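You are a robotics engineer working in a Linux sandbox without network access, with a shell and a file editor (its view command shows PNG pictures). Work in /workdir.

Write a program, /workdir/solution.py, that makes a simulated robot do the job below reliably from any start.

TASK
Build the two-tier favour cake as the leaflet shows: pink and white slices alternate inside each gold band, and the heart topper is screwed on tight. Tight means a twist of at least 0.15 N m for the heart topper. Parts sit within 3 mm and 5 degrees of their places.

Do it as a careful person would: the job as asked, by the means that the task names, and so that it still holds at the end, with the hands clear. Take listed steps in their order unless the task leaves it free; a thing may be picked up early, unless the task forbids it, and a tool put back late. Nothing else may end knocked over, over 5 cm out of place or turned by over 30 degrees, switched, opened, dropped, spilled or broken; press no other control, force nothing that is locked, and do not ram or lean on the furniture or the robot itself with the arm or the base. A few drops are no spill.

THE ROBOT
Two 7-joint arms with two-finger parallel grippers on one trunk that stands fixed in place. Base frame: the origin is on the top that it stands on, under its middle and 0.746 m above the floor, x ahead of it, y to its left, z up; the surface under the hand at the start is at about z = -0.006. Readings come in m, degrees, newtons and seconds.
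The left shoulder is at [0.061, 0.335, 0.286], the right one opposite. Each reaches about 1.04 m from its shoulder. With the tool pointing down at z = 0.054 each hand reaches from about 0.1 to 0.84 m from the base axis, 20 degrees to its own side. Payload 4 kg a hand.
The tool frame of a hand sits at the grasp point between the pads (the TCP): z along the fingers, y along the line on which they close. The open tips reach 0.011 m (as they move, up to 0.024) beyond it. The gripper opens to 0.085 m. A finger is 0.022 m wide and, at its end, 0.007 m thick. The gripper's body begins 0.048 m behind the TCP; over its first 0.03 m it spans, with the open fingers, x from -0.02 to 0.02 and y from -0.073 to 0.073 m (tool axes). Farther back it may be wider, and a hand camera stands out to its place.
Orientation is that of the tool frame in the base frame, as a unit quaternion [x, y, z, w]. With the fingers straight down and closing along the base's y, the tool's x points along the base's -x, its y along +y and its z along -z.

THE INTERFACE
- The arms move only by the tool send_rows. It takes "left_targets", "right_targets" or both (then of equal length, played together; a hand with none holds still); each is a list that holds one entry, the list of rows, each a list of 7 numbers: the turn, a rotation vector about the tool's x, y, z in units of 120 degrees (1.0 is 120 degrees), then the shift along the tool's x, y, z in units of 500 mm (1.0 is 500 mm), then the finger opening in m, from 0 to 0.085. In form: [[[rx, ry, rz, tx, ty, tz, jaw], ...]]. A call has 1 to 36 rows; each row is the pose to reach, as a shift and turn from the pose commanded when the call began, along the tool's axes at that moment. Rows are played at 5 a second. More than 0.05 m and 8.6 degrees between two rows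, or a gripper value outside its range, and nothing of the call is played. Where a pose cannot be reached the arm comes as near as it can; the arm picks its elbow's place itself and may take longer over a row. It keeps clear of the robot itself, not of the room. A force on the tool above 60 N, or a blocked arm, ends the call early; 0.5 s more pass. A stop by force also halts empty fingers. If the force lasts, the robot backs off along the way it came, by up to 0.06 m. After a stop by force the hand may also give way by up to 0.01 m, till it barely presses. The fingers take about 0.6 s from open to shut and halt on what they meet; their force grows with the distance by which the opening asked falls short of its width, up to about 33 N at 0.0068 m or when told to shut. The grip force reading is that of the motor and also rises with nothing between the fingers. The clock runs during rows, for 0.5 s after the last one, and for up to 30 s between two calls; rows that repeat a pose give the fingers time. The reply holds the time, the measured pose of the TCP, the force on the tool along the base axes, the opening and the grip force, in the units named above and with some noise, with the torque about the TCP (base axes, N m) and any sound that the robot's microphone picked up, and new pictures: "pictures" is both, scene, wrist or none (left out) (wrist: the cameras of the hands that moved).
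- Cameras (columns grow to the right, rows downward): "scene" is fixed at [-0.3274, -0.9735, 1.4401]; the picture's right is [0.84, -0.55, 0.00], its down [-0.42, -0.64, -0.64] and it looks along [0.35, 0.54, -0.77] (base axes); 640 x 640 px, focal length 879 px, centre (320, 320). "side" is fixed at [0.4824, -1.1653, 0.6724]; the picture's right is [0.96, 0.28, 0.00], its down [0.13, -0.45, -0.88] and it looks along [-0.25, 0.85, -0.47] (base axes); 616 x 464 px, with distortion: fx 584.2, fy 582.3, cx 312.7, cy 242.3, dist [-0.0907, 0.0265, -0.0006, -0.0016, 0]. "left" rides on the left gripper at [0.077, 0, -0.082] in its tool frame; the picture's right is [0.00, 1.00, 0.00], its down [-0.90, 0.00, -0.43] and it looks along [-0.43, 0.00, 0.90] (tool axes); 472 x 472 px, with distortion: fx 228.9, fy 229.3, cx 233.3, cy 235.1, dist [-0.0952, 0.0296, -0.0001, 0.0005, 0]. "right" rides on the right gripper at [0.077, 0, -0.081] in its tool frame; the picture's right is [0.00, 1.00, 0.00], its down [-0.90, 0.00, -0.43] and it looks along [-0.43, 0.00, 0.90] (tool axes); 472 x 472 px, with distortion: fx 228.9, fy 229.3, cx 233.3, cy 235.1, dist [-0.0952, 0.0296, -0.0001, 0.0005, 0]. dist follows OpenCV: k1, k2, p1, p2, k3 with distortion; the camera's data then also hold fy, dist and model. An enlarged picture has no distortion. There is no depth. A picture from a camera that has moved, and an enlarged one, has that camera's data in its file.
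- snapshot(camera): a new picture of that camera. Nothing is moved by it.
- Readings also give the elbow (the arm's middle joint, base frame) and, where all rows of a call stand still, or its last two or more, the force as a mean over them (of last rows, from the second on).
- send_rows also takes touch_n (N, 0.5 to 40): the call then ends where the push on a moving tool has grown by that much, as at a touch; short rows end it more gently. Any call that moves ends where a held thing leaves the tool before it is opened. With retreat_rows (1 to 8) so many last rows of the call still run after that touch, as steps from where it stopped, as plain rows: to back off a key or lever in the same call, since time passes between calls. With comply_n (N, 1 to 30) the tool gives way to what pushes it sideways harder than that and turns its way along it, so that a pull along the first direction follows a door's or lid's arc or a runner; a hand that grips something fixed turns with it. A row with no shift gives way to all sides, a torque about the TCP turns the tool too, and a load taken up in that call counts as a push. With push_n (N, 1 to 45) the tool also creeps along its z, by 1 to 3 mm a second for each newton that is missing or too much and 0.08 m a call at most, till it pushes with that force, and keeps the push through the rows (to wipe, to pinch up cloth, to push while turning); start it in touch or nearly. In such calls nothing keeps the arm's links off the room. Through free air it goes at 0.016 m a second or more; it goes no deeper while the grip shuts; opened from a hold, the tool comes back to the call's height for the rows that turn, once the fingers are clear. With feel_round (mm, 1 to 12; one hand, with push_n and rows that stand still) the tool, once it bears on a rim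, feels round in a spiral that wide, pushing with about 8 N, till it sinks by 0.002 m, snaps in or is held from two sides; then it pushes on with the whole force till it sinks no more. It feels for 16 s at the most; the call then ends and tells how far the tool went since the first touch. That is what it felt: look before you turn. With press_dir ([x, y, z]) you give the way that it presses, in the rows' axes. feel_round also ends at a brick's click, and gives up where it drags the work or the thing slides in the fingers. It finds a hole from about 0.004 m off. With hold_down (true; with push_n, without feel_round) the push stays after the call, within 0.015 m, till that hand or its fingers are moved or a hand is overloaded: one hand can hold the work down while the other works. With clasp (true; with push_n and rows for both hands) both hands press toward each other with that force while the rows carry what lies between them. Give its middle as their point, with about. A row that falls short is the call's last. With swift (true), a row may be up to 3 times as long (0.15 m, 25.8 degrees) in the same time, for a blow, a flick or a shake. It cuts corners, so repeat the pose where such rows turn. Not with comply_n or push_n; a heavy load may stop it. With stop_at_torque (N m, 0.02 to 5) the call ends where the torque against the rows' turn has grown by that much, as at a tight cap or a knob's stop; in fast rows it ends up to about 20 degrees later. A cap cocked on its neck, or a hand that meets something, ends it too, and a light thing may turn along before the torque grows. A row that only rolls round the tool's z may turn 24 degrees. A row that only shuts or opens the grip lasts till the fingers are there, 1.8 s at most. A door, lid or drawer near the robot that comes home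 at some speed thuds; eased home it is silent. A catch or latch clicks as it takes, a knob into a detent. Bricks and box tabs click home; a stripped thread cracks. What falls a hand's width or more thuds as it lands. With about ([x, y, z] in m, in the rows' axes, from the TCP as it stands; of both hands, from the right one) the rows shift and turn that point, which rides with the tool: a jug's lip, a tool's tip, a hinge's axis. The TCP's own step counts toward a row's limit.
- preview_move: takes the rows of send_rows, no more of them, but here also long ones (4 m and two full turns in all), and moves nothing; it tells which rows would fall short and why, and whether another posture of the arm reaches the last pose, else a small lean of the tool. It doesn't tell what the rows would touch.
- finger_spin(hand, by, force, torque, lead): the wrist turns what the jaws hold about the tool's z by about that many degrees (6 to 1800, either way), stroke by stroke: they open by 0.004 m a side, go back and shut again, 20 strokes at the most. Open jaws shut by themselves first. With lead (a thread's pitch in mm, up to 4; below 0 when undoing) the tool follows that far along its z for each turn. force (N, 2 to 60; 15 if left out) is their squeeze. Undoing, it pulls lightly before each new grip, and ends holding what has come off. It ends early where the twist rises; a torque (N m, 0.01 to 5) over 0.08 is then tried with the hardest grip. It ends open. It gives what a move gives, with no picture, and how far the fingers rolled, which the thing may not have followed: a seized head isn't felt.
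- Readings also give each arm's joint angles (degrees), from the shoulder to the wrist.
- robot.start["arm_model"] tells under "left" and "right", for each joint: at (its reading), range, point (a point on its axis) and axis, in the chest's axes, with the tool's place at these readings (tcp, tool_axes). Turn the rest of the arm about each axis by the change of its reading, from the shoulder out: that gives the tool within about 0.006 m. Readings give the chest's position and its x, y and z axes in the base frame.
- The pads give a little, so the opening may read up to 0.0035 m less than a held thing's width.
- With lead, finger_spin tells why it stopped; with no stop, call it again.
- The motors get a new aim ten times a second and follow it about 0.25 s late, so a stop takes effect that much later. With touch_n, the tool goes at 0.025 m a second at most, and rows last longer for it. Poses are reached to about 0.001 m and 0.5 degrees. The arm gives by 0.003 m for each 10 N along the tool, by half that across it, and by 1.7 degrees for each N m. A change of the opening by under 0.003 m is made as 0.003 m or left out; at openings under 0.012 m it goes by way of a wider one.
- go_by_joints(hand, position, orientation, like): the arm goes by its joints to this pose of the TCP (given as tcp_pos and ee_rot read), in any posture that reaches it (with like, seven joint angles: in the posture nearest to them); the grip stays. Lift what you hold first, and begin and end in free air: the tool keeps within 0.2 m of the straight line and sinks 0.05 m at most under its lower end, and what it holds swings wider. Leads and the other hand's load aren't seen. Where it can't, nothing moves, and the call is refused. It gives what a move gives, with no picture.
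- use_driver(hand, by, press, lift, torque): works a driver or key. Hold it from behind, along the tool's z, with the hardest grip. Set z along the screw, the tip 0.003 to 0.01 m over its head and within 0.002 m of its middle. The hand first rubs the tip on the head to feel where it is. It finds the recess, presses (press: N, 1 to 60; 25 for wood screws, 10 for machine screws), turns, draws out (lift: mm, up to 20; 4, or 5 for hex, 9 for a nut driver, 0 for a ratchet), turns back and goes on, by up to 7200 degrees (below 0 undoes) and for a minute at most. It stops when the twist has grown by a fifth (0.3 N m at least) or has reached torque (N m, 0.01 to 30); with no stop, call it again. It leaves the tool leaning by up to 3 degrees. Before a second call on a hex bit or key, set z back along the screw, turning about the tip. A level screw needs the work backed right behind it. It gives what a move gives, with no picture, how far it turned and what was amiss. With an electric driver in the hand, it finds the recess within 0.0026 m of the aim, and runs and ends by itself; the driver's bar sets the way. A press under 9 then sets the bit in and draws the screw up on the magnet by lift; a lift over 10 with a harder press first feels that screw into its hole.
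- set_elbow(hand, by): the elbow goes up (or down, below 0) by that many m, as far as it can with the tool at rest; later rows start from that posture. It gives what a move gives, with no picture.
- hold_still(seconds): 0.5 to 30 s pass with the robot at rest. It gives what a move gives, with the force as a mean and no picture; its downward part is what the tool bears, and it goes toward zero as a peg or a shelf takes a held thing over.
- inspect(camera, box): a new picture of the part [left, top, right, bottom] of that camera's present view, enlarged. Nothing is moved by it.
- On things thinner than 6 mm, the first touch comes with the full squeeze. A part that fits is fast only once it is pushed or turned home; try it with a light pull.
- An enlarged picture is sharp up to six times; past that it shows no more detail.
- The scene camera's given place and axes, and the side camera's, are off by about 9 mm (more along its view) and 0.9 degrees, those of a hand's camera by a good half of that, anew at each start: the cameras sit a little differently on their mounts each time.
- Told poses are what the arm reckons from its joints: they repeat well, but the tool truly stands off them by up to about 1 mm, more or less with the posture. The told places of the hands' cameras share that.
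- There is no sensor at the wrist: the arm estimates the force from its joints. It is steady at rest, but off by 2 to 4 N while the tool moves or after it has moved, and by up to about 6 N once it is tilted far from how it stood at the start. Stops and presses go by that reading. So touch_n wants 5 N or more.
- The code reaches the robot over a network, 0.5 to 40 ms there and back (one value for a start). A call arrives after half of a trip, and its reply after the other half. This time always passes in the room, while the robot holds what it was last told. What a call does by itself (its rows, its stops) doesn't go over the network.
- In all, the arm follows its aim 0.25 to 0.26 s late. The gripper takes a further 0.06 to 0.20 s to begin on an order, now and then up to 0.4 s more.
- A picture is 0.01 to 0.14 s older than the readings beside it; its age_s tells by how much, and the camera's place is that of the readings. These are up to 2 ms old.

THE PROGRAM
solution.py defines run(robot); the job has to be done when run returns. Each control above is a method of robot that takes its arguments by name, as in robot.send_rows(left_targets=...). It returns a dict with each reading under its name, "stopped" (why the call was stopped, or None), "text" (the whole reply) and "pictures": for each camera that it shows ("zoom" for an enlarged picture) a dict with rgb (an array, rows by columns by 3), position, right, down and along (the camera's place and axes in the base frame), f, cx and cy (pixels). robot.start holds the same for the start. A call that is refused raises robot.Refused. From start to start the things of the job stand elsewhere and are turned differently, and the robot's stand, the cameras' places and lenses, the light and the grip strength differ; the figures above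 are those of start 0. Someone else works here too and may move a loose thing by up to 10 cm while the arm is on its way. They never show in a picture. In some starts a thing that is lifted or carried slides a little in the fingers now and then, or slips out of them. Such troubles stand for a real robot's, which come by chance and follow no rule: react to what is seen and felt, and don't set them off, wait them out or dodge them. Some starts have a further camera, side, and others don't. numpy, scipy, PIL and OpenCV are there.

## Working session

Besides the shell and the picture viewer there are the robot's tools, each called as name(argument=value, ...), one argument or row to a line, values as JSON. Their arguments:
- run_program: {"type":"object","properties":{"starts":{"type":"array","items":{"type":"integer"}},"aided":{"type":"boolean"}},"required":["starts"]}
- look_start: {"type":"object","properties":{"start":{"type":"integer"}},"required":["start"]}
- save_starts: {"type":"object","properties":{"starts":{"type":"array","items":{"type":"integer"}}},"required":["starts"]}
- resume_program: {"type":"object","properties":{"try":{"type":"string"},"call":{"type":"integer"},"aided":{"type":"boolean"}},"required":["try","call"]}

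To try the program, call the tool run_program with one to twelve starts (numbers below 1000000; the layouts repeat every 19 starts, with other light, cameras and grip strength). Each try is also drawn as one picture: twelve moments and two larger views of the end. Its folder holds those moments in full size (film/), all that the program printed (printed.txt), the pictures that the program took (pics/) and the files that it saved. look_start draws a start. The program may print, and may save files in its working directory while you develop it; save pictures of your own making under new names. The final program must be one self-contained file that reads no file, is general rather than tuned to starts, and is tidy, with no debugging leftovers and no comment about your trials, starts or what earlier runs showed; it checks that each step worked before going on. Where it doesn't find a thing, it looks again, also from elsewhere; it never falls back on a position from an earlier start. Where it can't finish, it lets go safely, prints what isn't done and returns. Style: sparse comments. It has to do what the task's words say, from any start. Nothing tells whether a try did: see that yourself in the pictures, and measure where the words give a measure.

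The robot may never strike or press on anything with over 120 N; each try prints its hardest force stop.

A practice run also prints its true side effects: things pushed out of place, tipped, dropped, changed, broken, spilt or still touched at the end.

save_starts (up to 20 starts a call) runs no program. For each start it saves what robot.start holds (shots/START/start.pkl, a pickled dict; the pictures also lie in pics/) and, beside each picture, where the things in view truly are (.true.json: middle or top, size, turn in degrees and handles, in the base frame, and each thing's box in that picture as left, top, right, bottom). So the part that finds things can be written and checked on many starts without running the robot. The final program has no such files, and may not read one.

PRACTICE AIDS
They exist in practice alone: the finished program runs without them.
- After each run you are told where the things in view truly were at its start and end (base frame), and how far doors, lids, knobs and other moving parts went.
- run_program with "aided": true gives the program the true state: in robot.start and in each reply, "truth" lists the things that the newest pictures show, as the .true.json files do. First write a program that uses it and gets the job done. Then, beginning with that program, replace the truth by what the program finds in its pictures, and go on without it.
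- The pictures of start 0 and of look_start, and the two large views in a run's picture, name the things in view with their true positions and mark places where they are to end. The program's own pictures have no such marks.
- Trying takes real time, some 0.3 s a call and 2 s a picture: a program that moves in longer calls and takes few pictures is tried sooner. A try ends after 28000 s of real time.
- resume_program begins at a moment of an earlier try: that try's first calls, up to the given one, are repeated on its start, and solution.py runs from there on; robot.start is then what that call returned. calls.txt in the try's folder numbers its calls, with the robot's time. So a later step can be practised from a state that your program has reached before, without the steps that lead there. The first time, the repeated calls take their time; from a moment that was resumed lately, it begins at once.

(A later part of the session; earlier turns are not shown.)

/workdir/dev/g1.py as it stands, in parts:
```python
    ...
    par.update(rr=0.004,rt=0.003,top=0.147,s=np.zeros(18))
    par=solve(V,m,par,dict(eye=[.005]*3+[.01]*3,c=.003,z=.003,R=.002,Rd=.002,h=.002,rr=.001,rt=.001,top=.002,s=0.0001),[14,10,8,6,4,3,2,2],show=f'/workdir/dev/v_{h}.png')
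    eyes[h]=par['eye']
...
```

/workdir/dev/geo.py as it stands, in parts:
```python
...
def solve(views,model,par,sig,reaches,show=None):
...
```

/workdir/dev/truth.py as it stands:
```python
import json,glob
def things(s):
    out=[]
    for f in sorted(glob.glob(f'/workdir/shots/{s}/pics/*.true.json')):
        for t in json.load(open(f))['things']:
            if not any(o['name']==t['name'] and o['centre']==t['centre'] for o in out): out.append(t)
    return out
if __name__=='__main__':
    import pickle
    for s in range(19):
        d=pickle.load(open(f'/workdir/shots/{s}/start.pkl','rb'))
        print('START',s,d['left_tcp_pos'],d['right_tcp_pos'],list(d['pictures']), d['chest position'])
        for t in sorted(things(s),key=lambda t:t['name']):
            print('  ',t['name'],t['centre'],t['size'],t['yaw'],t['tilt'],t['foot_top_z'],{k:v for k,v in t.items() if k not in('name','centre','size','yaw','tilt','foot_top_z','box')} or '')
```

```bash
mkdir -p /workdir/dev/src; cd /workdir/dev; cat > src/a_geometry.py <<'E'
"""Builds the two-tier favour cake, guided by the two hand cameras."""
from dataclasses import dataclass

import cv2
import numpy as np
from scipy import ndimage
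from scipy.spatial.transform import Rotation

MM = 0.001
DEG = np.pi / 180
UP = np.array([0.0, 0.0, 1.0])


# ---------------------------------------------------------------- poses

def pose(p=(0, 0, 0), rot=(0, 0, 0)):
    T = np.eye(4)
    T[:3, :3] = Rotation.from_rotvec(rot).as_matrix()
    T[:3, 3] = p
    return T


def shift(x=0.0, y=0.0, z=0.0):
    return pose((x, y, z))


def spin(angle):
    return pose(rot=(0, 0, angle))


def inv(T):
    out = np.eye(4)
    out[:3, :3] = T[:3, :3].T
    out[:3, 3] = -T[:3, :3].T @ T[:3, 3]
    return out


def apply(T, points):
    return np.asarray(points) @ T[:3, :3].T + T[:3, 3]


def rotvec(T):
    return Rotation.from_matrix(T[:3, :3]).as_rotvec()


def heading(T):
    return np.arctan2(T[1, 0], T[0, 0])


def lean(T):
    return np.arccos(np.clip(T[2, 2], -1, 1))


def wrap(angle, period=2 * np.pi):
    return (angle + period / 2) % period - period / 2


def apart(A, B):
    return np.linalg.norm(A[:2, 3] - B[:2, 3])


def unit(v):
    return v / np.linalg.norm(v, axis=-1, keepdims=True)


def circle(radius, count):
    a = np.arange(count) * 2 * np.pi / count
    return radius * np.stack([np.cos(a), np.sin(a)], 1)


def at_height(xy, z):
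    return np.c_[xy, np.full(len(xy), z)]


# ---------------------------------------------------------------- shapes

TOP, SIDE, FOOT = 0, 1, 2


class Shape:
    """Convex blocks, for hiding and clearance, and the edges that a camera sees of them."""

    def __init__(self):
        self.blocks = []
        self.corners = np.zeros((0, 3))
        self.edges = np.zeros((0, 13))  # point, tangent, the two faces' normals, sort
        self.barrels = []

    def block(self, polygon, z0, z1, frame=np.eye(4)):
        polygon = np.asarray(polygon, float)
        side = np.roll(polygon, -1, 0) - polygon
        normals = at_height(unit(np.c_[side[:, 1], -side[:, 0]]), 0)
        offsets = np.r_[(normals[:, :2] * polygon).sum(1), z1, -z0]
        turned = np.vstack([normals, UP, -UP]) @ frame[:3, :3].T
        self.blocks.append(np.c_[turned, -offsets - turned @ frame[:3, 3]])
        corners = np.vstack([at_height(polygon, z0), at_height(polygon, z1)])
        self.corners = np.vstack([self.corners, apply(frame, corners)])
        return normals

    def box(self, x, y, z):
        (x0, x1), (y0, y1) = sorted(x), sorted(y)
        self.block([(x0, y0), (x1, y0), (x1, y1), (x0, y1)], *sorted(z))
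        return self

    def add_edges(self, points, tangents, face_a, face_b, sort, frame=np.eye(4)):
        turned = [np.broadcast_to(v, points.shape) @ frame[:3, :3].T for v in (tangents, face_a, face_b)]
        rows = np.column_stack([apply(frame, points), *turned, np.full(len(points), sort)])
        self.edges = np.vstack([self.edges, rows])

    def rim(self, radius, z, sort, hole=False):
        out = at_height(circle(-1.0 if hole else 1.0, int(20 + radius / MM)), 0)
        points = out * (-radius if hole else radius) + z * UP
        self.add_edges(points, np.cross(UP, out), UP if sort == TOP else -UP, out, sort)

    def prism(self, polygon, z0, z1, frame=np.eye(4), sorts=(TOP, FOOT)):
        polygon = np.asarray(polygon, float)
        normals = self.block(polygon, z0, z1, frame)
        for i, (a, b) in enumerate(zip(polygon, np.roll(polygon, -1, 0))):
            count = max(2, int(np.linalg.norm(b - a) / (2.2 * MM)))
            xy = a + (b - a) * (np.arange(count)[:, None] + 0.5) / count
            along = np.cross(UP, normals[i])
            self.add_edges(at_height(xy, z1), along, UP, normals[i], sorts[0], frame)
            self.add_edges(at_height(xy, z0), along, -UP, normals[i], sorts[1], frame)
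            if normals[i] @ normals[i - 1] < 0.7 and z1 - z0 > 10 * MM:
                points = np.r_[a, 0] + np.linspace(z0 + 2 * MM, z1 - 2 * MM, 10)[:, None] * UP
                self.add_edges(points, UP, normals[i], normals[i - 1], SIDE, frame)
        return self

    def cylinder(self, radius, z0, z1, hole=0.0, foot=True, top=TOP):
        self.block(circle(radius, 16 if radius < 20 * MM else 32), z0, z1)
        self.rim(radius, z1, TOP)
        self.edges[-int(20 + radius / MM):, 12] = top
        if hole:
            self.rim(hole, z1, TOP, hole=True)
        if foot:
            self.rim(radius, z0, FOOT)
        if z1 - z0 > 12 * MM:
            self.barrels.append((radius, z0, z1))
        return self

    def band(self, inner, outer, height):
        a, b = circle(inner, 24), circle(outer, 24)
        for i in range(24):
            self.block([a[i - 1], b[i - 1], b[i], a[i]], 0, height)
        for radius, hole in ((outer, False), (inner, True)):
            self.rim(radius, height, TOP, hole)
            self.rim(radius, 0, FOOT, hole)
        return self

    def outline(self, eye):
        """The edges that face a camera at eye: points, tangents and sorts."""
        e = self.edges
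        sight = unit(eye - e[:, :3])
        a, b = (sight * e[:, 6:9]).sum(1), (sight * e[:, 9:12]).sum(1)
        keep = np.maximum(a, b) > np.where(e[:, 12] == TOP, 0.05, 0.12)
        rows = [e[keep][:, [0, 1, 2, 3, 4, 5, 12]]]
        for radius, z0, z1 in self.barrels:
            distance = np.hypot(eye[0], eye[1])
            if distance > 1.5 * radius:
                for sign in (-1, 1):
                    angle = np.arctan2(eye[1], eye[0]) + sign * np.arccos(radius / distance)
                    line = np.tile([radius * np.cos(angle), radius * np.sin(angle), 0, 0, 0, 1, SIDE],
                                   (int((z1 - z0) / (3.5 * MM)), 1))
                    line[:, 2] = np.linspace(z0 + 2 * MM, z1 - 2 * MM, len(line))
                    rows.append(line)
        rows = np.vstack(rows)
        return rows[:, :3], rows[:, 3:6], rows[:, 6]


class Solids:
    """Shapes at their poses, to test sight lines and clearance against."""

    def __init__(self, placed):
        blocks = [block @ inv(T) for shape, T in placed for block in shape.blocks]
        self.planes = np.vstack(blocks) if blocks else np.array([[0, 0, 1.0, 10.0]])
        self.first = np.cumsum([0] + [len(b) for b in blocks[:-1]])

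    def distance(self, points):
        outside = points @ self.planes[:, :3].T + self.planes[:, 3]
        return np.maximum.reduceat(outside, self.first, axis=1).min(1)

    def hide(self, points, eye):
        sight = eye - points
        start = points + 1.5 * MM * unit(sight)
        outside = start @ self.planes[:, :3].T + self.planes[:, 3] + 0.2 * MM
        rate = sight @ self.planes[:, :3].T + 1e-12
        t = -outside / rate
        enter = np.maximum.reduceat(np.where(rate < 0, t, 0), self.first, axis=1)
        leave = np.minimum.reduceat(np.where(rate > 0, t, 1), self.first, axis=1)
        return (enter < leave).any(1)


@dataclass(eq=False)
class Kind:
    name: str
    shape: Shape
    height: float  # of the face that it is known by
    radius: float  # of its footprint
    period: float  # the turn after which it looks the same; 0 if round


ROD_TOP = 153 * MM
ROSE_HEIGHT = 16 * MM


def slice_kind(name, outer, tip_width, half_angle, height, rose_at, rose_radius):
    angles = np.linspace(-half_angle, half_angle, 7)
    arc = outer * np.stack([np.cos(angles), np.sin(angles)], 1)
    polygon = np.vstack([(13 * MM, -tip_width / 2), arc, (13 * MM, tip_width / 2)]) - (rose_at, 0)
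    shape = Shape().prism(polygon, 0, height)
    shape.block(circle(rose_radius + 0.5 * MM, 12), height, height + ROSE_HEIGHT)
    kind = Kind(name, shape, height, 0.85 * np.linalg.norm(polygon, axis=1).mean(), 2 * np.pi)
    kind.rose_at, kind.rose_radius = rose_at, rose_radius
    return kind


def pillar_kind(name, height):
    return Kind(name, Shape().cylinder(12 * MM, 0, height, hole=4.5 * MM), height, 12 * MM, 0)


def band_kind(name, inner, outer, height):
    return Kind(name, Shape().band(inner, outer, height), height, (inner + outer) / 2, 0)


def topper_kind():
    half = np.array([(1.8, 24), (10, 32), (15, 38.5), (17, 43.5), (16, 48.5), (12.5, 52), (8.5, 53),
                     (4, 51.5)]) * MM
    shape = Shape().cylinder(13 * MM, 0, 20 * MM)
    shape.prism(np.vstack([half, half[::-1] * (-1, 1)]), -3 * MM, 3 * MM, pose(rot=(np.pi / 2, 0, 0)),
                sorts=(SIDE, SIDE))
    return Kind("heart topper", shape, 53 * MM, 15 * MM, np.pi)


BOARD = Kind("cake board", Shape().cylinder(92 * MM, 0, 12 * MM, foot=False)
             .cylinder(80.6 * MM, 12 * MM, 16 * MM, foot=False)
             .cylinder(3.8 * MM, 16 * MM, ROD_TOP - 1 * MM, foot=False, top=FOOT), 16 * MM, 92 * MM, 0)
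PLATE = Kind("tier plate", Shape().cylinder(62 * MM, 0, 5 * MM, foot=False)
             .cylinder(52.8 * MM, 5 * MM, 8 * MM, foot=False)
             .cylinder(12 * MM, 8 * MM, 23 * MM, hole=4.5 * MM, foot=False), 8 * MM, 62 * MM, 0)
LONG_PILLAR = pillar_kind("long pillar", 66 * MM)
SHORT_PILLAR = pillar_kind("short pillar", 36 * MM)
LARGE_BAND = band_kind("large band", 81.7 * MM, 84.5 * MM, 20 * MM)
SMALL_BAND = band_kind("small band", 53.8 * MM, 56.6 * MM, 18 * MM)
LARGE_SLICE = slice_kind("large slice", 79.5 * MM, 9.9 * MM, 22.2 * DEG, 42 * MM, 53 * MM, 11 * MM)
SMALL_SLICE = slice_kind("small slice", 51.5 * MM, 14.2 * MM, 29.55 * DEG, 32 * MM, 35 * MM, 9.5 * MM)
TOPPER = topper_kind()
SLICES = (LARGE_SLICE, SMALL_SLICE)
BANDS = (LARGE_BAND, SMALL_BAND)
PILLARS = (LONG_PILLAR, SHORT_PILLAR)
KINDS = (BOARD, PLATE, *BANDS, *SLICES, *PILLARS, TOPPER)


@dataclass(eq=False)
class Part:
    kind: Kind
    T: np.ndarray
    colour: str = ""
    match: float = 0.0

    def __str__(self):
        return f"{self.colour} {self.kind.name}".strip()


def tip_reach(opening):
    return np.sqrt((57.1 * MM) ** 2 - (opening / 2 - 5 * MM) ** 2) - 32.4 * MM


def gripper_shape(opening):
    """The hand in the tool frame, with a little to spare, as it hides things from its camera."""
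    shape, tip, y = Shape(), tip_reach(opening), opening / 2
    for s in (-1, 1):
        shape.box((-12 * MM, 12 * MM), (s * (y - 1 * MM), s * (y + 8.5 * MM)), (tip - 40 * MM, tip + 1 * MM))
        shape.box((-12 * MM, 12 * MM), (s * y, s * (y + 15.5 * MM)), (tip - 40 * MM, tip - 5 * MM))
        shape.box((-21 * MM, 21 * MM), (s * min(y, 20 * MM), s * 80 * MM), (-80 * MM, tip - 36 * MM))
    return shape.box((-21 * MM, 21 * MM), (-40 * MM, 40 * MM), (-80 * MM, -46 * MM))
E
cat > src/b_vision.py <<'E'


# ---------------------------------------------------------------- seeing

class View:
    """A picture of a hand camera, aimed by that hand's calibration."""

    def __init__(self, picture, mount, eye, opening):
        self.image = np.log(cv2.GaussianBlur(picture["rgb"].astype(np.float32), (0, 0), 0.8) + 12)
        self.size = np.array(self.image.shape[1::-1])
        self.focal = np.array([picture["f"], picture.get("fy", picture["f"])])
        self.centre = np.array([picture["cx"], picture["cy"]]) - 0.5
        self.dist = picture.get("dist", np.zeros(5))
        self.tool = camera_pose(picture) @ inv(mount)
        self.gripper = (gripper_shape(opening), self.tool)
        self.opening = opening
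        self.aim(mount @ eye)

    def aim(self, mount):
        self.T = self.tool @ mount
        self.eye = self.T[:3, 3]

    def project(self, points):
        q = (points - self.eye) @ self.T[:3, :3]
        x, y = q[:, :2].T / np.maximum(q[:, 2], 1e-3)
        k1, k2, p1, p2, k3 = self.dist
        r = x * x + y * y
        gain = 1 + r * (k1 + r * (k2 + r * k3))
        bent = [x * gain + 2 * p1 * x * y + p2 * (r + 2 * x * x), y * gain + p1 * (r + 2 * y * y) + 2 * p2 * x * y]
        return np.stack(bent, 1) * self.focal + self.centre

    def within(self, uv, margin=4):
        return ((uv > margin) & (uv < self.size - 1 - margin)).all(-1)

    def sample(self, uv):
        uv = np.clip(uv, -10, 5000).astype(np.float32)
        return cv2.remap(self.image, uv[..., 0], uv[..., 1], cv2.INTER_LINEAR, borderMode=cv2.BORDER_REPLICATE)

    def solids(self, parts):
        return Solids([self.gripper] + [(p.kind.shape, p.T) for p in parts])

    def sees(self, points, solids):
        return self.within(self.project(points)) & ~solids.hide(points, self.eye)

    def colour(self, points):
        return np.median(self.sample(self.project(points)[None])[0], axis=0)

    def scale(self, point):
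        return self.focal[0] / max((point - self.eye) @ self.T[:3, 2], 0.03)

    def nearest_edges(self, uv, normal, reach, top):
        """Offset and strength of the likeliest edge along each normal; a top face is the redder side."""
        steps = np.arange(-reach - 1.5, reach + 1.6, 0.5)
        line = uv[:, None] + normal[:, None] * steps[:, None]
        across = normal[:, None, ::-1] * (-1, 1)
        profile = np.mean([self.sample(line + k * across) for k in (-1.5, 0, 1.5)], axis=0)
        change = profile[:, 2:] - profile[:, :-2]
        slope, steps = np.linalg.norm(change, axis=2), steps[1:-1]
        peak = (slope[:, 1:-1] >= slope[:, :-2]) & (slope[:, 1:-1] > slope[:, 2:])
        wrong_way = top[:, None] & (change[..., 0] > 0.25 * slope)
        merit = (np.minimum(slope, 0.12) * np.where(wrong_way, 0.3, 1) * np.exp(-(steps / reach) ** 2))[:, 1:-1] * peak
        best, row = merit.argmax(1) + 1, np.arange(len(uv))
        a, b, c = slope[row, best - 1], slope[row, best], slope[row, best + 1]
        offset = steps[best] + np.clip(0.25 * (a - c) / np.minimum(a - 2 * b + c, -1e-9), -0.3, 0.3)
        return offset, b * (merit.max(1) > 0) * np.where(wrong_way[row, best], 0.6, 1)


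def camera_pose(picture):
    axes = np.array([picture["right"], picture["down"], picture["along"]]).T
    return pose(picture["position"], Rotation.from_matrix(axes).as_rotvec())


class Edges:
    """Where a view shows the edges of a part, searched within reach of where they should be."""

    def __init__(self, view, part, solids, reach):
        self.view, self.part = view, part
        local, tangents, sort = part.kind.shape.outline(apply(inv(part.T), view.eye))
        points = apply(part.T, local)
        seen = view.sees(points, solids)
        self.shown = seen[sort != FOOT].mean() if (sort != FOOT).any() else 0.0
        self.local, points, self.sort = local[seen], points[seen], sort[seen]
        self.target, self.normal = np.zeros((2, 0, 2))
        self.weight, self.hit = np.zeros((2, 0))
        if not seen.any():
            return
        uv = view.project(points)
        along = view.project(points + 1e-4 * tangents[seen] @ part.T[:3, :3].T) - uv
        self.normal = unit(along[:, ::-1] * (-1, 1) + 1e-12)
        scale = view.scale(points.mean(0))
        pixels = np.clip(reach * scale, 1.5, 40)
        offset, strength = view.nearest_edges(uv, self.normal, pixels, self.sort == TOP)
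        self.target = uv + offset[:, None] * self.normal
        noise = 0.4 + 0.1 * MM * scale
        self.weight = (np.clip(strength / 0.06, 0, 1) ** 2 / (1 + (3 * offset / pixels) ** 2) ** 2
                       * np.where(self.sort == FOOT, 0.3, 1) / noise ** 2)
        self.hit = (abs(offset) < 0.6 + 0.25 * MM * scale) & (strength > 0.025)

    def equations(self, T):
        """World points, how each edge's pixel moves with its point, and the pixel errors."""
        points = apply(T, self.local)
        uv = self.view.project(points)
        rate = [((self.view.project(points + 1e-5 * axis) - uv) * self.normal).sum(1) / 1e-5 for axis in np.eye(3)]
        return points, np.stack(rate, 1), ((self.target - uv) * self.normal).sum(1)


def motion_rows(points, rate, frame):
    """How the pixel errors change with a small shift and turn in that frame."""
    return np.c_[rate @ frame[:3, :3], np.cross(points - frame[:3, 3], rate) @ frame[:3, :3]]


def fit(views, parts, others, spread, reaches, frame=None):
    """Moves the parts together onto their edges; returns the share of edges met and the share in view.

    spread is how far they may shift (mm) and turn (degrees) along the axes of frame."""
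    frame = shift(*parts[0].T[:3, 3]) if frame is None else frame
    spread = np.maximum(np.array(spread) * np.repeat([MM, DEG], 3), 1e-7)
    before, x = [p.T for p in parts], np.zeros(6)
    for reach in reaches:
        found = []
        for view in views:
            solids = view.solids(others + parts)
            found += [Edges(view, p, solids, reach * MM) for p in parts]
        H, g = np.diag(spread ** -2.0), -x / spread ** 2
        for edges in found:
            points, rate, error = edges.equations(edges.part.T)
            J = motion_rows(points, rate, frame @ shift(*x[:3]))
            H += J.T @ (J * edges.weight[:, None])
            g += J.T @ (edges.weight * error)
        x += np.linalg.solve(H, g)
        for p, T in zip(parts, before):
            p.T = frame @ pose(x[:3], x[3:]) @ inv(frame) @ T
    hits = np.concatenate([e.hit[e.sort != FOOT] for e in found])
    return hits.sum() / max(len(hits), 15), np.mean([e.shown for e in found])


def standing(kind, shift_mm, rise_mm, turn=6):
    return shift_mm, shift_mm, rise_mm, 0, 0, turn if kind.period else 0


def table_colour(view, table):
    x, y = np.meshgrid(np.arange(0.08, 0.5, 0.012), np.arange(-0.5, 0.5, 0.012))
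    points = at_height(np.c_[x.ravel(), y.ravel()], table)
    points = points[view.sees(points, view.solids([]))]
    colours = view.sample(view.project(points)[None])[0]
    tint = colours - colours.mean(1, keepdims=True)
    grey = colours[np.linalg.norm(tint - np.median(tint, axis=0), axis=1) < 0.06]
    return np.percentile(grey, 35, axis=0) if len(grey) else np.median(colours, axis=0)


def colour_name(c):
    """Names a colour given in log units against the table's."""
    red, blue = c[0] - c[1], c[2] - c[1]
    if red > 0.55 and blue < 0.35 * red:
        return "red"
    if blue < -0.33 and red > 0.1:
        return "gold"
    if red > 0.28 and blue > 0.1 * red:
        return "pink"
    return "white" if c.mean() > 0.12 else "grey"


def colour_of(view, part, table_shade):
    """The part's colour if it is one that its kind comes in, else None."""
    kind = part.kind

    def name(points):
        points = apply(part.T, points)
        points = points[view.sees(points, view.solids([part]))]
        return colour_name(view.colour(points) - table_shade) if len(points) else None

    if kind in SLICES:
        top = kind.shape.edges[kind.shape.edges[:, 12] == TOP]
        colour = name(top[:, :3] - 2.5 * MM * top[:, 9:12])
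        face = view.colour(apply(part.T, top[:, :3] - 2.5 * MM * top[:, 9:12]))
        rose = view.colour(apply(part.T, at_height(circle(4 * MM, 8), kind.height + 12 * MM)))
        return colour if colour in ("pink", "white") and (face - rose).mean() > 0.2 else None
    if kind in PILLARS:
        wanted = "white" if kind is LONG_PILLAR else "pink"
        return wanted if name(at_height(circle(8.5 * MM, 16), kind.height)) == wanted else None
    if kind in BANDS:
        return "gold" if name(at_height(circle(kind.radius, 40), kind.height)) == "gold" else None
    if kind is TOPPER:
        heart = np.array([(x, 0, kind.height + 0.5 * MM) for x in (-0.009, -0.008, 0.008, 0.009)])
        return "red" if name(heart) == "red" else None
    return "white" if name(at_height(circle(0.7 * kind.radius, 24), kind.height)) == "white" else None


CELL = 1.5 * MM


def guesses(view, kind, table, table_shade):
    """Poses at which the view suggests an upright part of that kind."""
    ahead = view.eye[:2] + 0.25 * view.eye[2] * unit(view.T[:2, 2] + 1e-9)
    span = int(min(1.15 * view.eye[2], 0.42) / CELL)
    grid = np.stack(np.mgrid[-span:span, -span:span], -1) * CELL + ahead
    uv = view.project(at_height(grid.reshape(-1, 2), table + kind.height)).reshape(grid.shape)
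    flat = cv2.GaussianBlur(view.sample(uv), (0, 0), 0.6) - table_shade.astype(np.float32)
    valid = view.within(uv).astype(np.float32)
    pad = 70

    def correlate(image, offsets, weights):
        total = np.zeros(grid.shape[:2], np.float32)
        for (i, j), w in zip(np.round(offsets / CELL).astype(int) + pad, weights):
            total += np.float32(w) * image[i:i + 2 * span, j:j + 2 * span]
        return total / len(offsets)

    angles = np.arange(0, kind.period, 7.5 * DEG) if kind.period else np.zeros(1)
    turns = [spin(a)[:2, :2].T for a in angles]
    red, blue = flat[..., 0] - flat[..., 1], flat[..., 2] - flat[..., 1]
    if kind in BANDS:
        gold = np.pad(np.clip(-blue / 0.4, 0, 1) * np.clip(flat[..., 0] / 0.3 + 0.5, 0, 1) * valid, pad)
        scores = [correlate(gold, circle(kind.radius, 60), np.ones(60))
                  - 0.5 * correlate(gold, circle(kind.radius - 15 * MM, 30), np.ones(30))]
    elif kind is TOPPER:
        heart = np.pad(np.clip((red - 1.5 * np.maximum(blue, 0) - 0.3) / 0.4, 0, 1) * (flat[..., 0] > -0.35) * valid, pad)
        ridge = np.array([(x, y) for x in (-13, -9, -5, 5, 9, 13) for y in (0, -9, 9)]) * MM
        scores = [correlate(heart, ridge @ turn, np.tile([3, -0.7, -0.7], 6)) for turn in turns]
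    else:
        gradient = np.stack(np.gradient(flat[..., 0]))
        gradient *= valid / np.maximum(np.hypot(*gradient), 0.04)
        gx, gy = np.pad(gradient[0], pad), np.pad(gradient[1], pad)
        e = kind.shape.edges
        e = e[(e[:, 12] == TOP) & (abs(e[:, 2] - kind.height) < 5 * MM)]
        e = e[::max(1, len(e) // 30)]
        scores = [correlate(gx, e[:, :2] @ turn, -(e[:, 9:11] @ turn)[:, 0])
                  + correlate(gy, e[:, :2] @ turn, -(e[:, 9:11] @ turn)[:, 1]) for turn in turns]
    scores = np.array(scores)
    best = scores.max(0) * (grid[..., 0] > -0.02) * (grid[..., 0] < 0.66)
    peaks = np.argwhere((best == ndimage.maximum_filter(best, 15)) & (best > (0.35 if kind.radius > 0.05 else 0.55)))
    peaks = sorted(peaks, key=lambda ij: -best[tuple(ij)])[:16 if kind in SLICES + PILLARS else 3]
    return [shift(*grid[i, j], table) @ spin(angles[scores[:, i, j].argmax()]) for i, j in peaks]


def overlap(a, b):
    """Whether two parts on the table would fill the same space."""
    if a.kind in BANDS and b.kind in BANDS:
        return a.kind is b.kind
    small, large = sorted((a, b), key=lambda p: p.kind.radius)
    if large.kind in BANDS and apart(a.T, b.T) + small.kind.radius < large.kind.radius - 8 * MM:
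        return False
    return apart(a.T, b.T) < large.kind.radius + 0.3 * small.kind.radius


def detect(view, table, kinds=KINDS, known=(), rise=2.0):
    """The upright parts that the view shows on the table, beside the known ones."""
    table_shade = table_colour(view, table)
    known, found = list(known), []
    for kind in kinds:
        for T in guesses(view, kind, table, table_shade):
            part = Part(kind, T)
            if any(overlap(part, p) for p in known) or not colour_of(view, part, table_shade):
                continue
            part.match, shown = fit([view], [part], known, standing(kind, 4, rise), (5, 3.5, 2.5, 2, 1.5))
            part.colour = colour_of(view, part, table_shade)
            if part.colour and part.match > 0.55 and shown > 0.55 and abs(part.T[2, 3] - table) < 3 * rise * MM + 2 * MM:
                found.append(part)
    kept = []
    for part in sorted(found, key=lambda p: -p.match - 2 * p.kind.radius):
        if not any(overlap(part, p) for p in kept):
            kept.append(part)
    return kept
E
cat > lib.py <<'E'
import glob,pickle,sys,time
exec(''.join(open(f).read() for f in sorted(glob.glob('/workdir/dev/src/*.py'))))
sys.path.insert(0,'/workdir/dev')
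from truth import things
def start_mount(st,h):
    m=st['arm_model'][h]; T=pose(st[h+'_tcp_pos'],Rotation.from_matrix(np.array(m['tool_axes']).T).as_rotvec())
    return inv(T)@camera_pose(st['pictures'][h])
def draw(view,parts,scale=1,gain=1.3):
    im=np.clip((np.exp(view.image)-12)[...,::-1]*gain,0,255).astype(np.uint8); im=cv2.resize(im,None,fx=scale,fy=scale,interpolation=cv2.INTER_CUBIC)
    so=view.solids(parts)
    for p in parts:
        e=Edges(view,p,so,0.001)
        if not len(e.local): continue
        uv=(view.project(apply(p.T,e.local))+0.5)*scale-0.5
        for q,h in zip(uv,e.hit): cv2.circle(im,tuple(np.round(q).astype(int)),0 if scale<2 else 1,(0,255,0) if h else (0,0,255),-1)
        cv2.putText(im,f'{p.match:.2f}',tuple(uv.mean(0).astype(int)),0,0.35,(0,255,255),1)
    return im
def sheet(ims,out,cols,size=None):
    size=size or max(max(i.shape[:2]) for i in ims); o=[]
    for i in ims:
        s=size/max(i.shape[:2]); i=cv2.resize(i,None,fx=s,fy=s,interpolation=cv2.INTER_AREA)[:size,:size]
        c=np.zeros((size,size,3),np.uint8); c[:i.shape[0],:i.shape[1]]=i; o.append(c)
    while len(o)%cols: o.append(o[0]*0)
    cv2.imwrite(out,np.vstack([np.hstack(o[k:k+cols]) for k in range(0,len(o),cols)]))
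SURV={int(f.split('start')[1].split('/')[0]):f for f in glob.glob('/workdir/runs/00[78]_start*/log.pkl')}
E
cat > t1.py <<'E'
from lib import *
s=int(sys.argv[1]); L=pickle.load(open(SURV[s],'rb')); st=pickle.load(open(f'/workdir/shots/{s}/start.pkl','rb'))
ims=[]
for e in L:
    if e['tag']!='wide': continue
    h=e['hand']; v=View(e['pic'],start_mount(st,h),np.eye(4),0.085)
    t=time.time(); P=detect(v,-0.006,rise=6); print(h,round(time.time()-t,1),[f'{p.kind.name[:1]}{p.kind.name.split()[1][:2]}{p.colour[0]} {p.match:.2f} {p.T[2,3]*1e3:.0f}' for p in P])
    ims.append(draw(v,P))
sheet(ims,'v.png',4)
print(start_mount(st,'left').round(4),start_mount(st,'right').round(4))
E
python t1.py 0
```

```text
left 0.9 ['lslw 1.00 2', 'lslp 0.97 0', 'lslw 0.94 -3', 'lslp 0.93 -2', 'lslp 0.91 1', 'lslw 0.91 6']
left 0.9 ['cbow 0.93 -1', 'lslw 1.00 2', 'lslp 1.00 0', 'tplw 0.90 -0', 'lslp 0.97 1', 'lslw 0.96 3', 'lslw 0.93 2', 'lslp 0.92 -2', 'lslp 0.90 -2', 'lslw 0.70 -1']
left 0.8 ['cbow 0.89 -2', 'lslp 0.98 -2', 'tplw 0.91 0', 'lslw 0.96 3', 'lslp 0.94 2', 'lslp 0.94 -0', 'lslw 0.92 0', 'lslp 0.87 -1']
left 0.9 ['cbow 0.85 -3', 'lslp 0.95 1', 'lslp 0.95 0', 'lslw 0.94 3', 'sslw 0.95 1', 'sslw 0.95 -2', 'lslw 0.93 5', 'lslp 0.92 2', 'lslw 0.92 2', 'sslp 0.89 -1', 'sslw 0.85 -2', 'sslp 0.82 -1']
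left 0.9 ['cbow 0.94 -2', 'lslw 1.00 3', 'lslw 0.98 2', 'lslp 0.98 1', 'tplw 0.90 -5', 'lslp 0.94 -1', 'lslp 0.93 -3', 'lslp 0.92 1', 'lslw 0.91 3', 'lslw 0.89 0']
left 1.0 ['lslw 1.00 3', 'lslp 0.98 1', 'lslp 0.98 5', 'lslp 0.97 2', 'lslw 0.94 3', 'tplw 0.87 -1', 'lslp 0.93 2', 'lslw 0.92 4', 'lslw 0.87 1', 'cbow 0.62 -9']
right 0.8 ['lbag 0.99 -10', 'sbag 0.99 -10', 'sslp 1.00 -4', 'lpiw 0.93 -9', 'sslw 0.91 -4', 'sslw 0.88 -5', 'htor 0.85 -17', 'spip 0.72 -6']
right 0.9 ['cbow 0.93 -11', 'tplw 0.89 -12', 'sbag 0.89 -8', 'sslw 0.95 -6', 'sslp 0.94 -5', 'sslp 0.94 -5', 'lpiw 0.93 -7', 'sslw 0.88 -5', 'htor 0.76 -14', 'spip 0.72 -7']
right 0.8 ['cbow 0.89 -11', 'tplw 0.91 -12', 'sslw 0.97 -5', 'sslw 0.96 -5', 'lslw 0.94 -9', 'sslp 0.89 -8', 'spip 0.88 -11', 'sslp 0.86 -8', 'sslp 0.86 -5', 'sslw 0.85 -2', 'htor 0.69 -9', 'sbag 0.57 -6']
right 0.9 ['cbow 0.96 -11', 'lbag 0.98 -11', 'sbag 1.00 -11', 'sslw 0.96 -6', 'sslp 0.96 -7', 'lslw 0.94 -6', 'sslp 0.94 -7', 'sslw 0.92 -2', 'lslp 0.90 -7', 'sslp 0.91 -9', 'sslw 0.83 -3', 'lslw 0.78 -3', 'spip 0.72 -8']
right 0.9 ['cbow 0.97 -7', 'sbag 0.93 -8', 'sslp 0.91 -4', 'sslp 0.88 -5', 'lpiw 0.88 -8', 'sslw 0.85 -2', 'sslw 0.84 -2', 'sslw 0.82 -6', 'htor 0.62 -1', 'spip 0.58 -4']
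right 1.0 ['cbow 0.93 -10', 'lpiw 0.99 -8', 'sslp 0.97 -4', 'sslp 0.96 -1', 'sslw 0.95 -4', 'sslw 0.90 -5', 'sslp 0.89 -6', 'lbag 0.73 -8', 'sbag 0.77 -8', 'sslw 0.83 -5', 'spip 0.70 -8']
[[-6.000e-04 -9.024e-01 -4.309e-01  7.690e-02]
 [ 1.000e+00 -8.000e-04  4.000e-04  1.000e-04]
 [-7.000e-04 -4.309e-01  9.024e-01 -8.090e-02]
 [ 0.000e+00  0.000e+00  0.000e+00  1.000e+00]] [[-8.000e-04 -9.025e-01 -4.307e-01  7.810e-02]
 [ 1.000e+00 -1.000e-03  4.000e-04 -8.000e-04]
 [-8.000e-04 -4.306e-01  9.025e-01 -8.100e-02]
 [ 0.000e+00  0.000e+00  0.000e+00  1.000e+00]]
```

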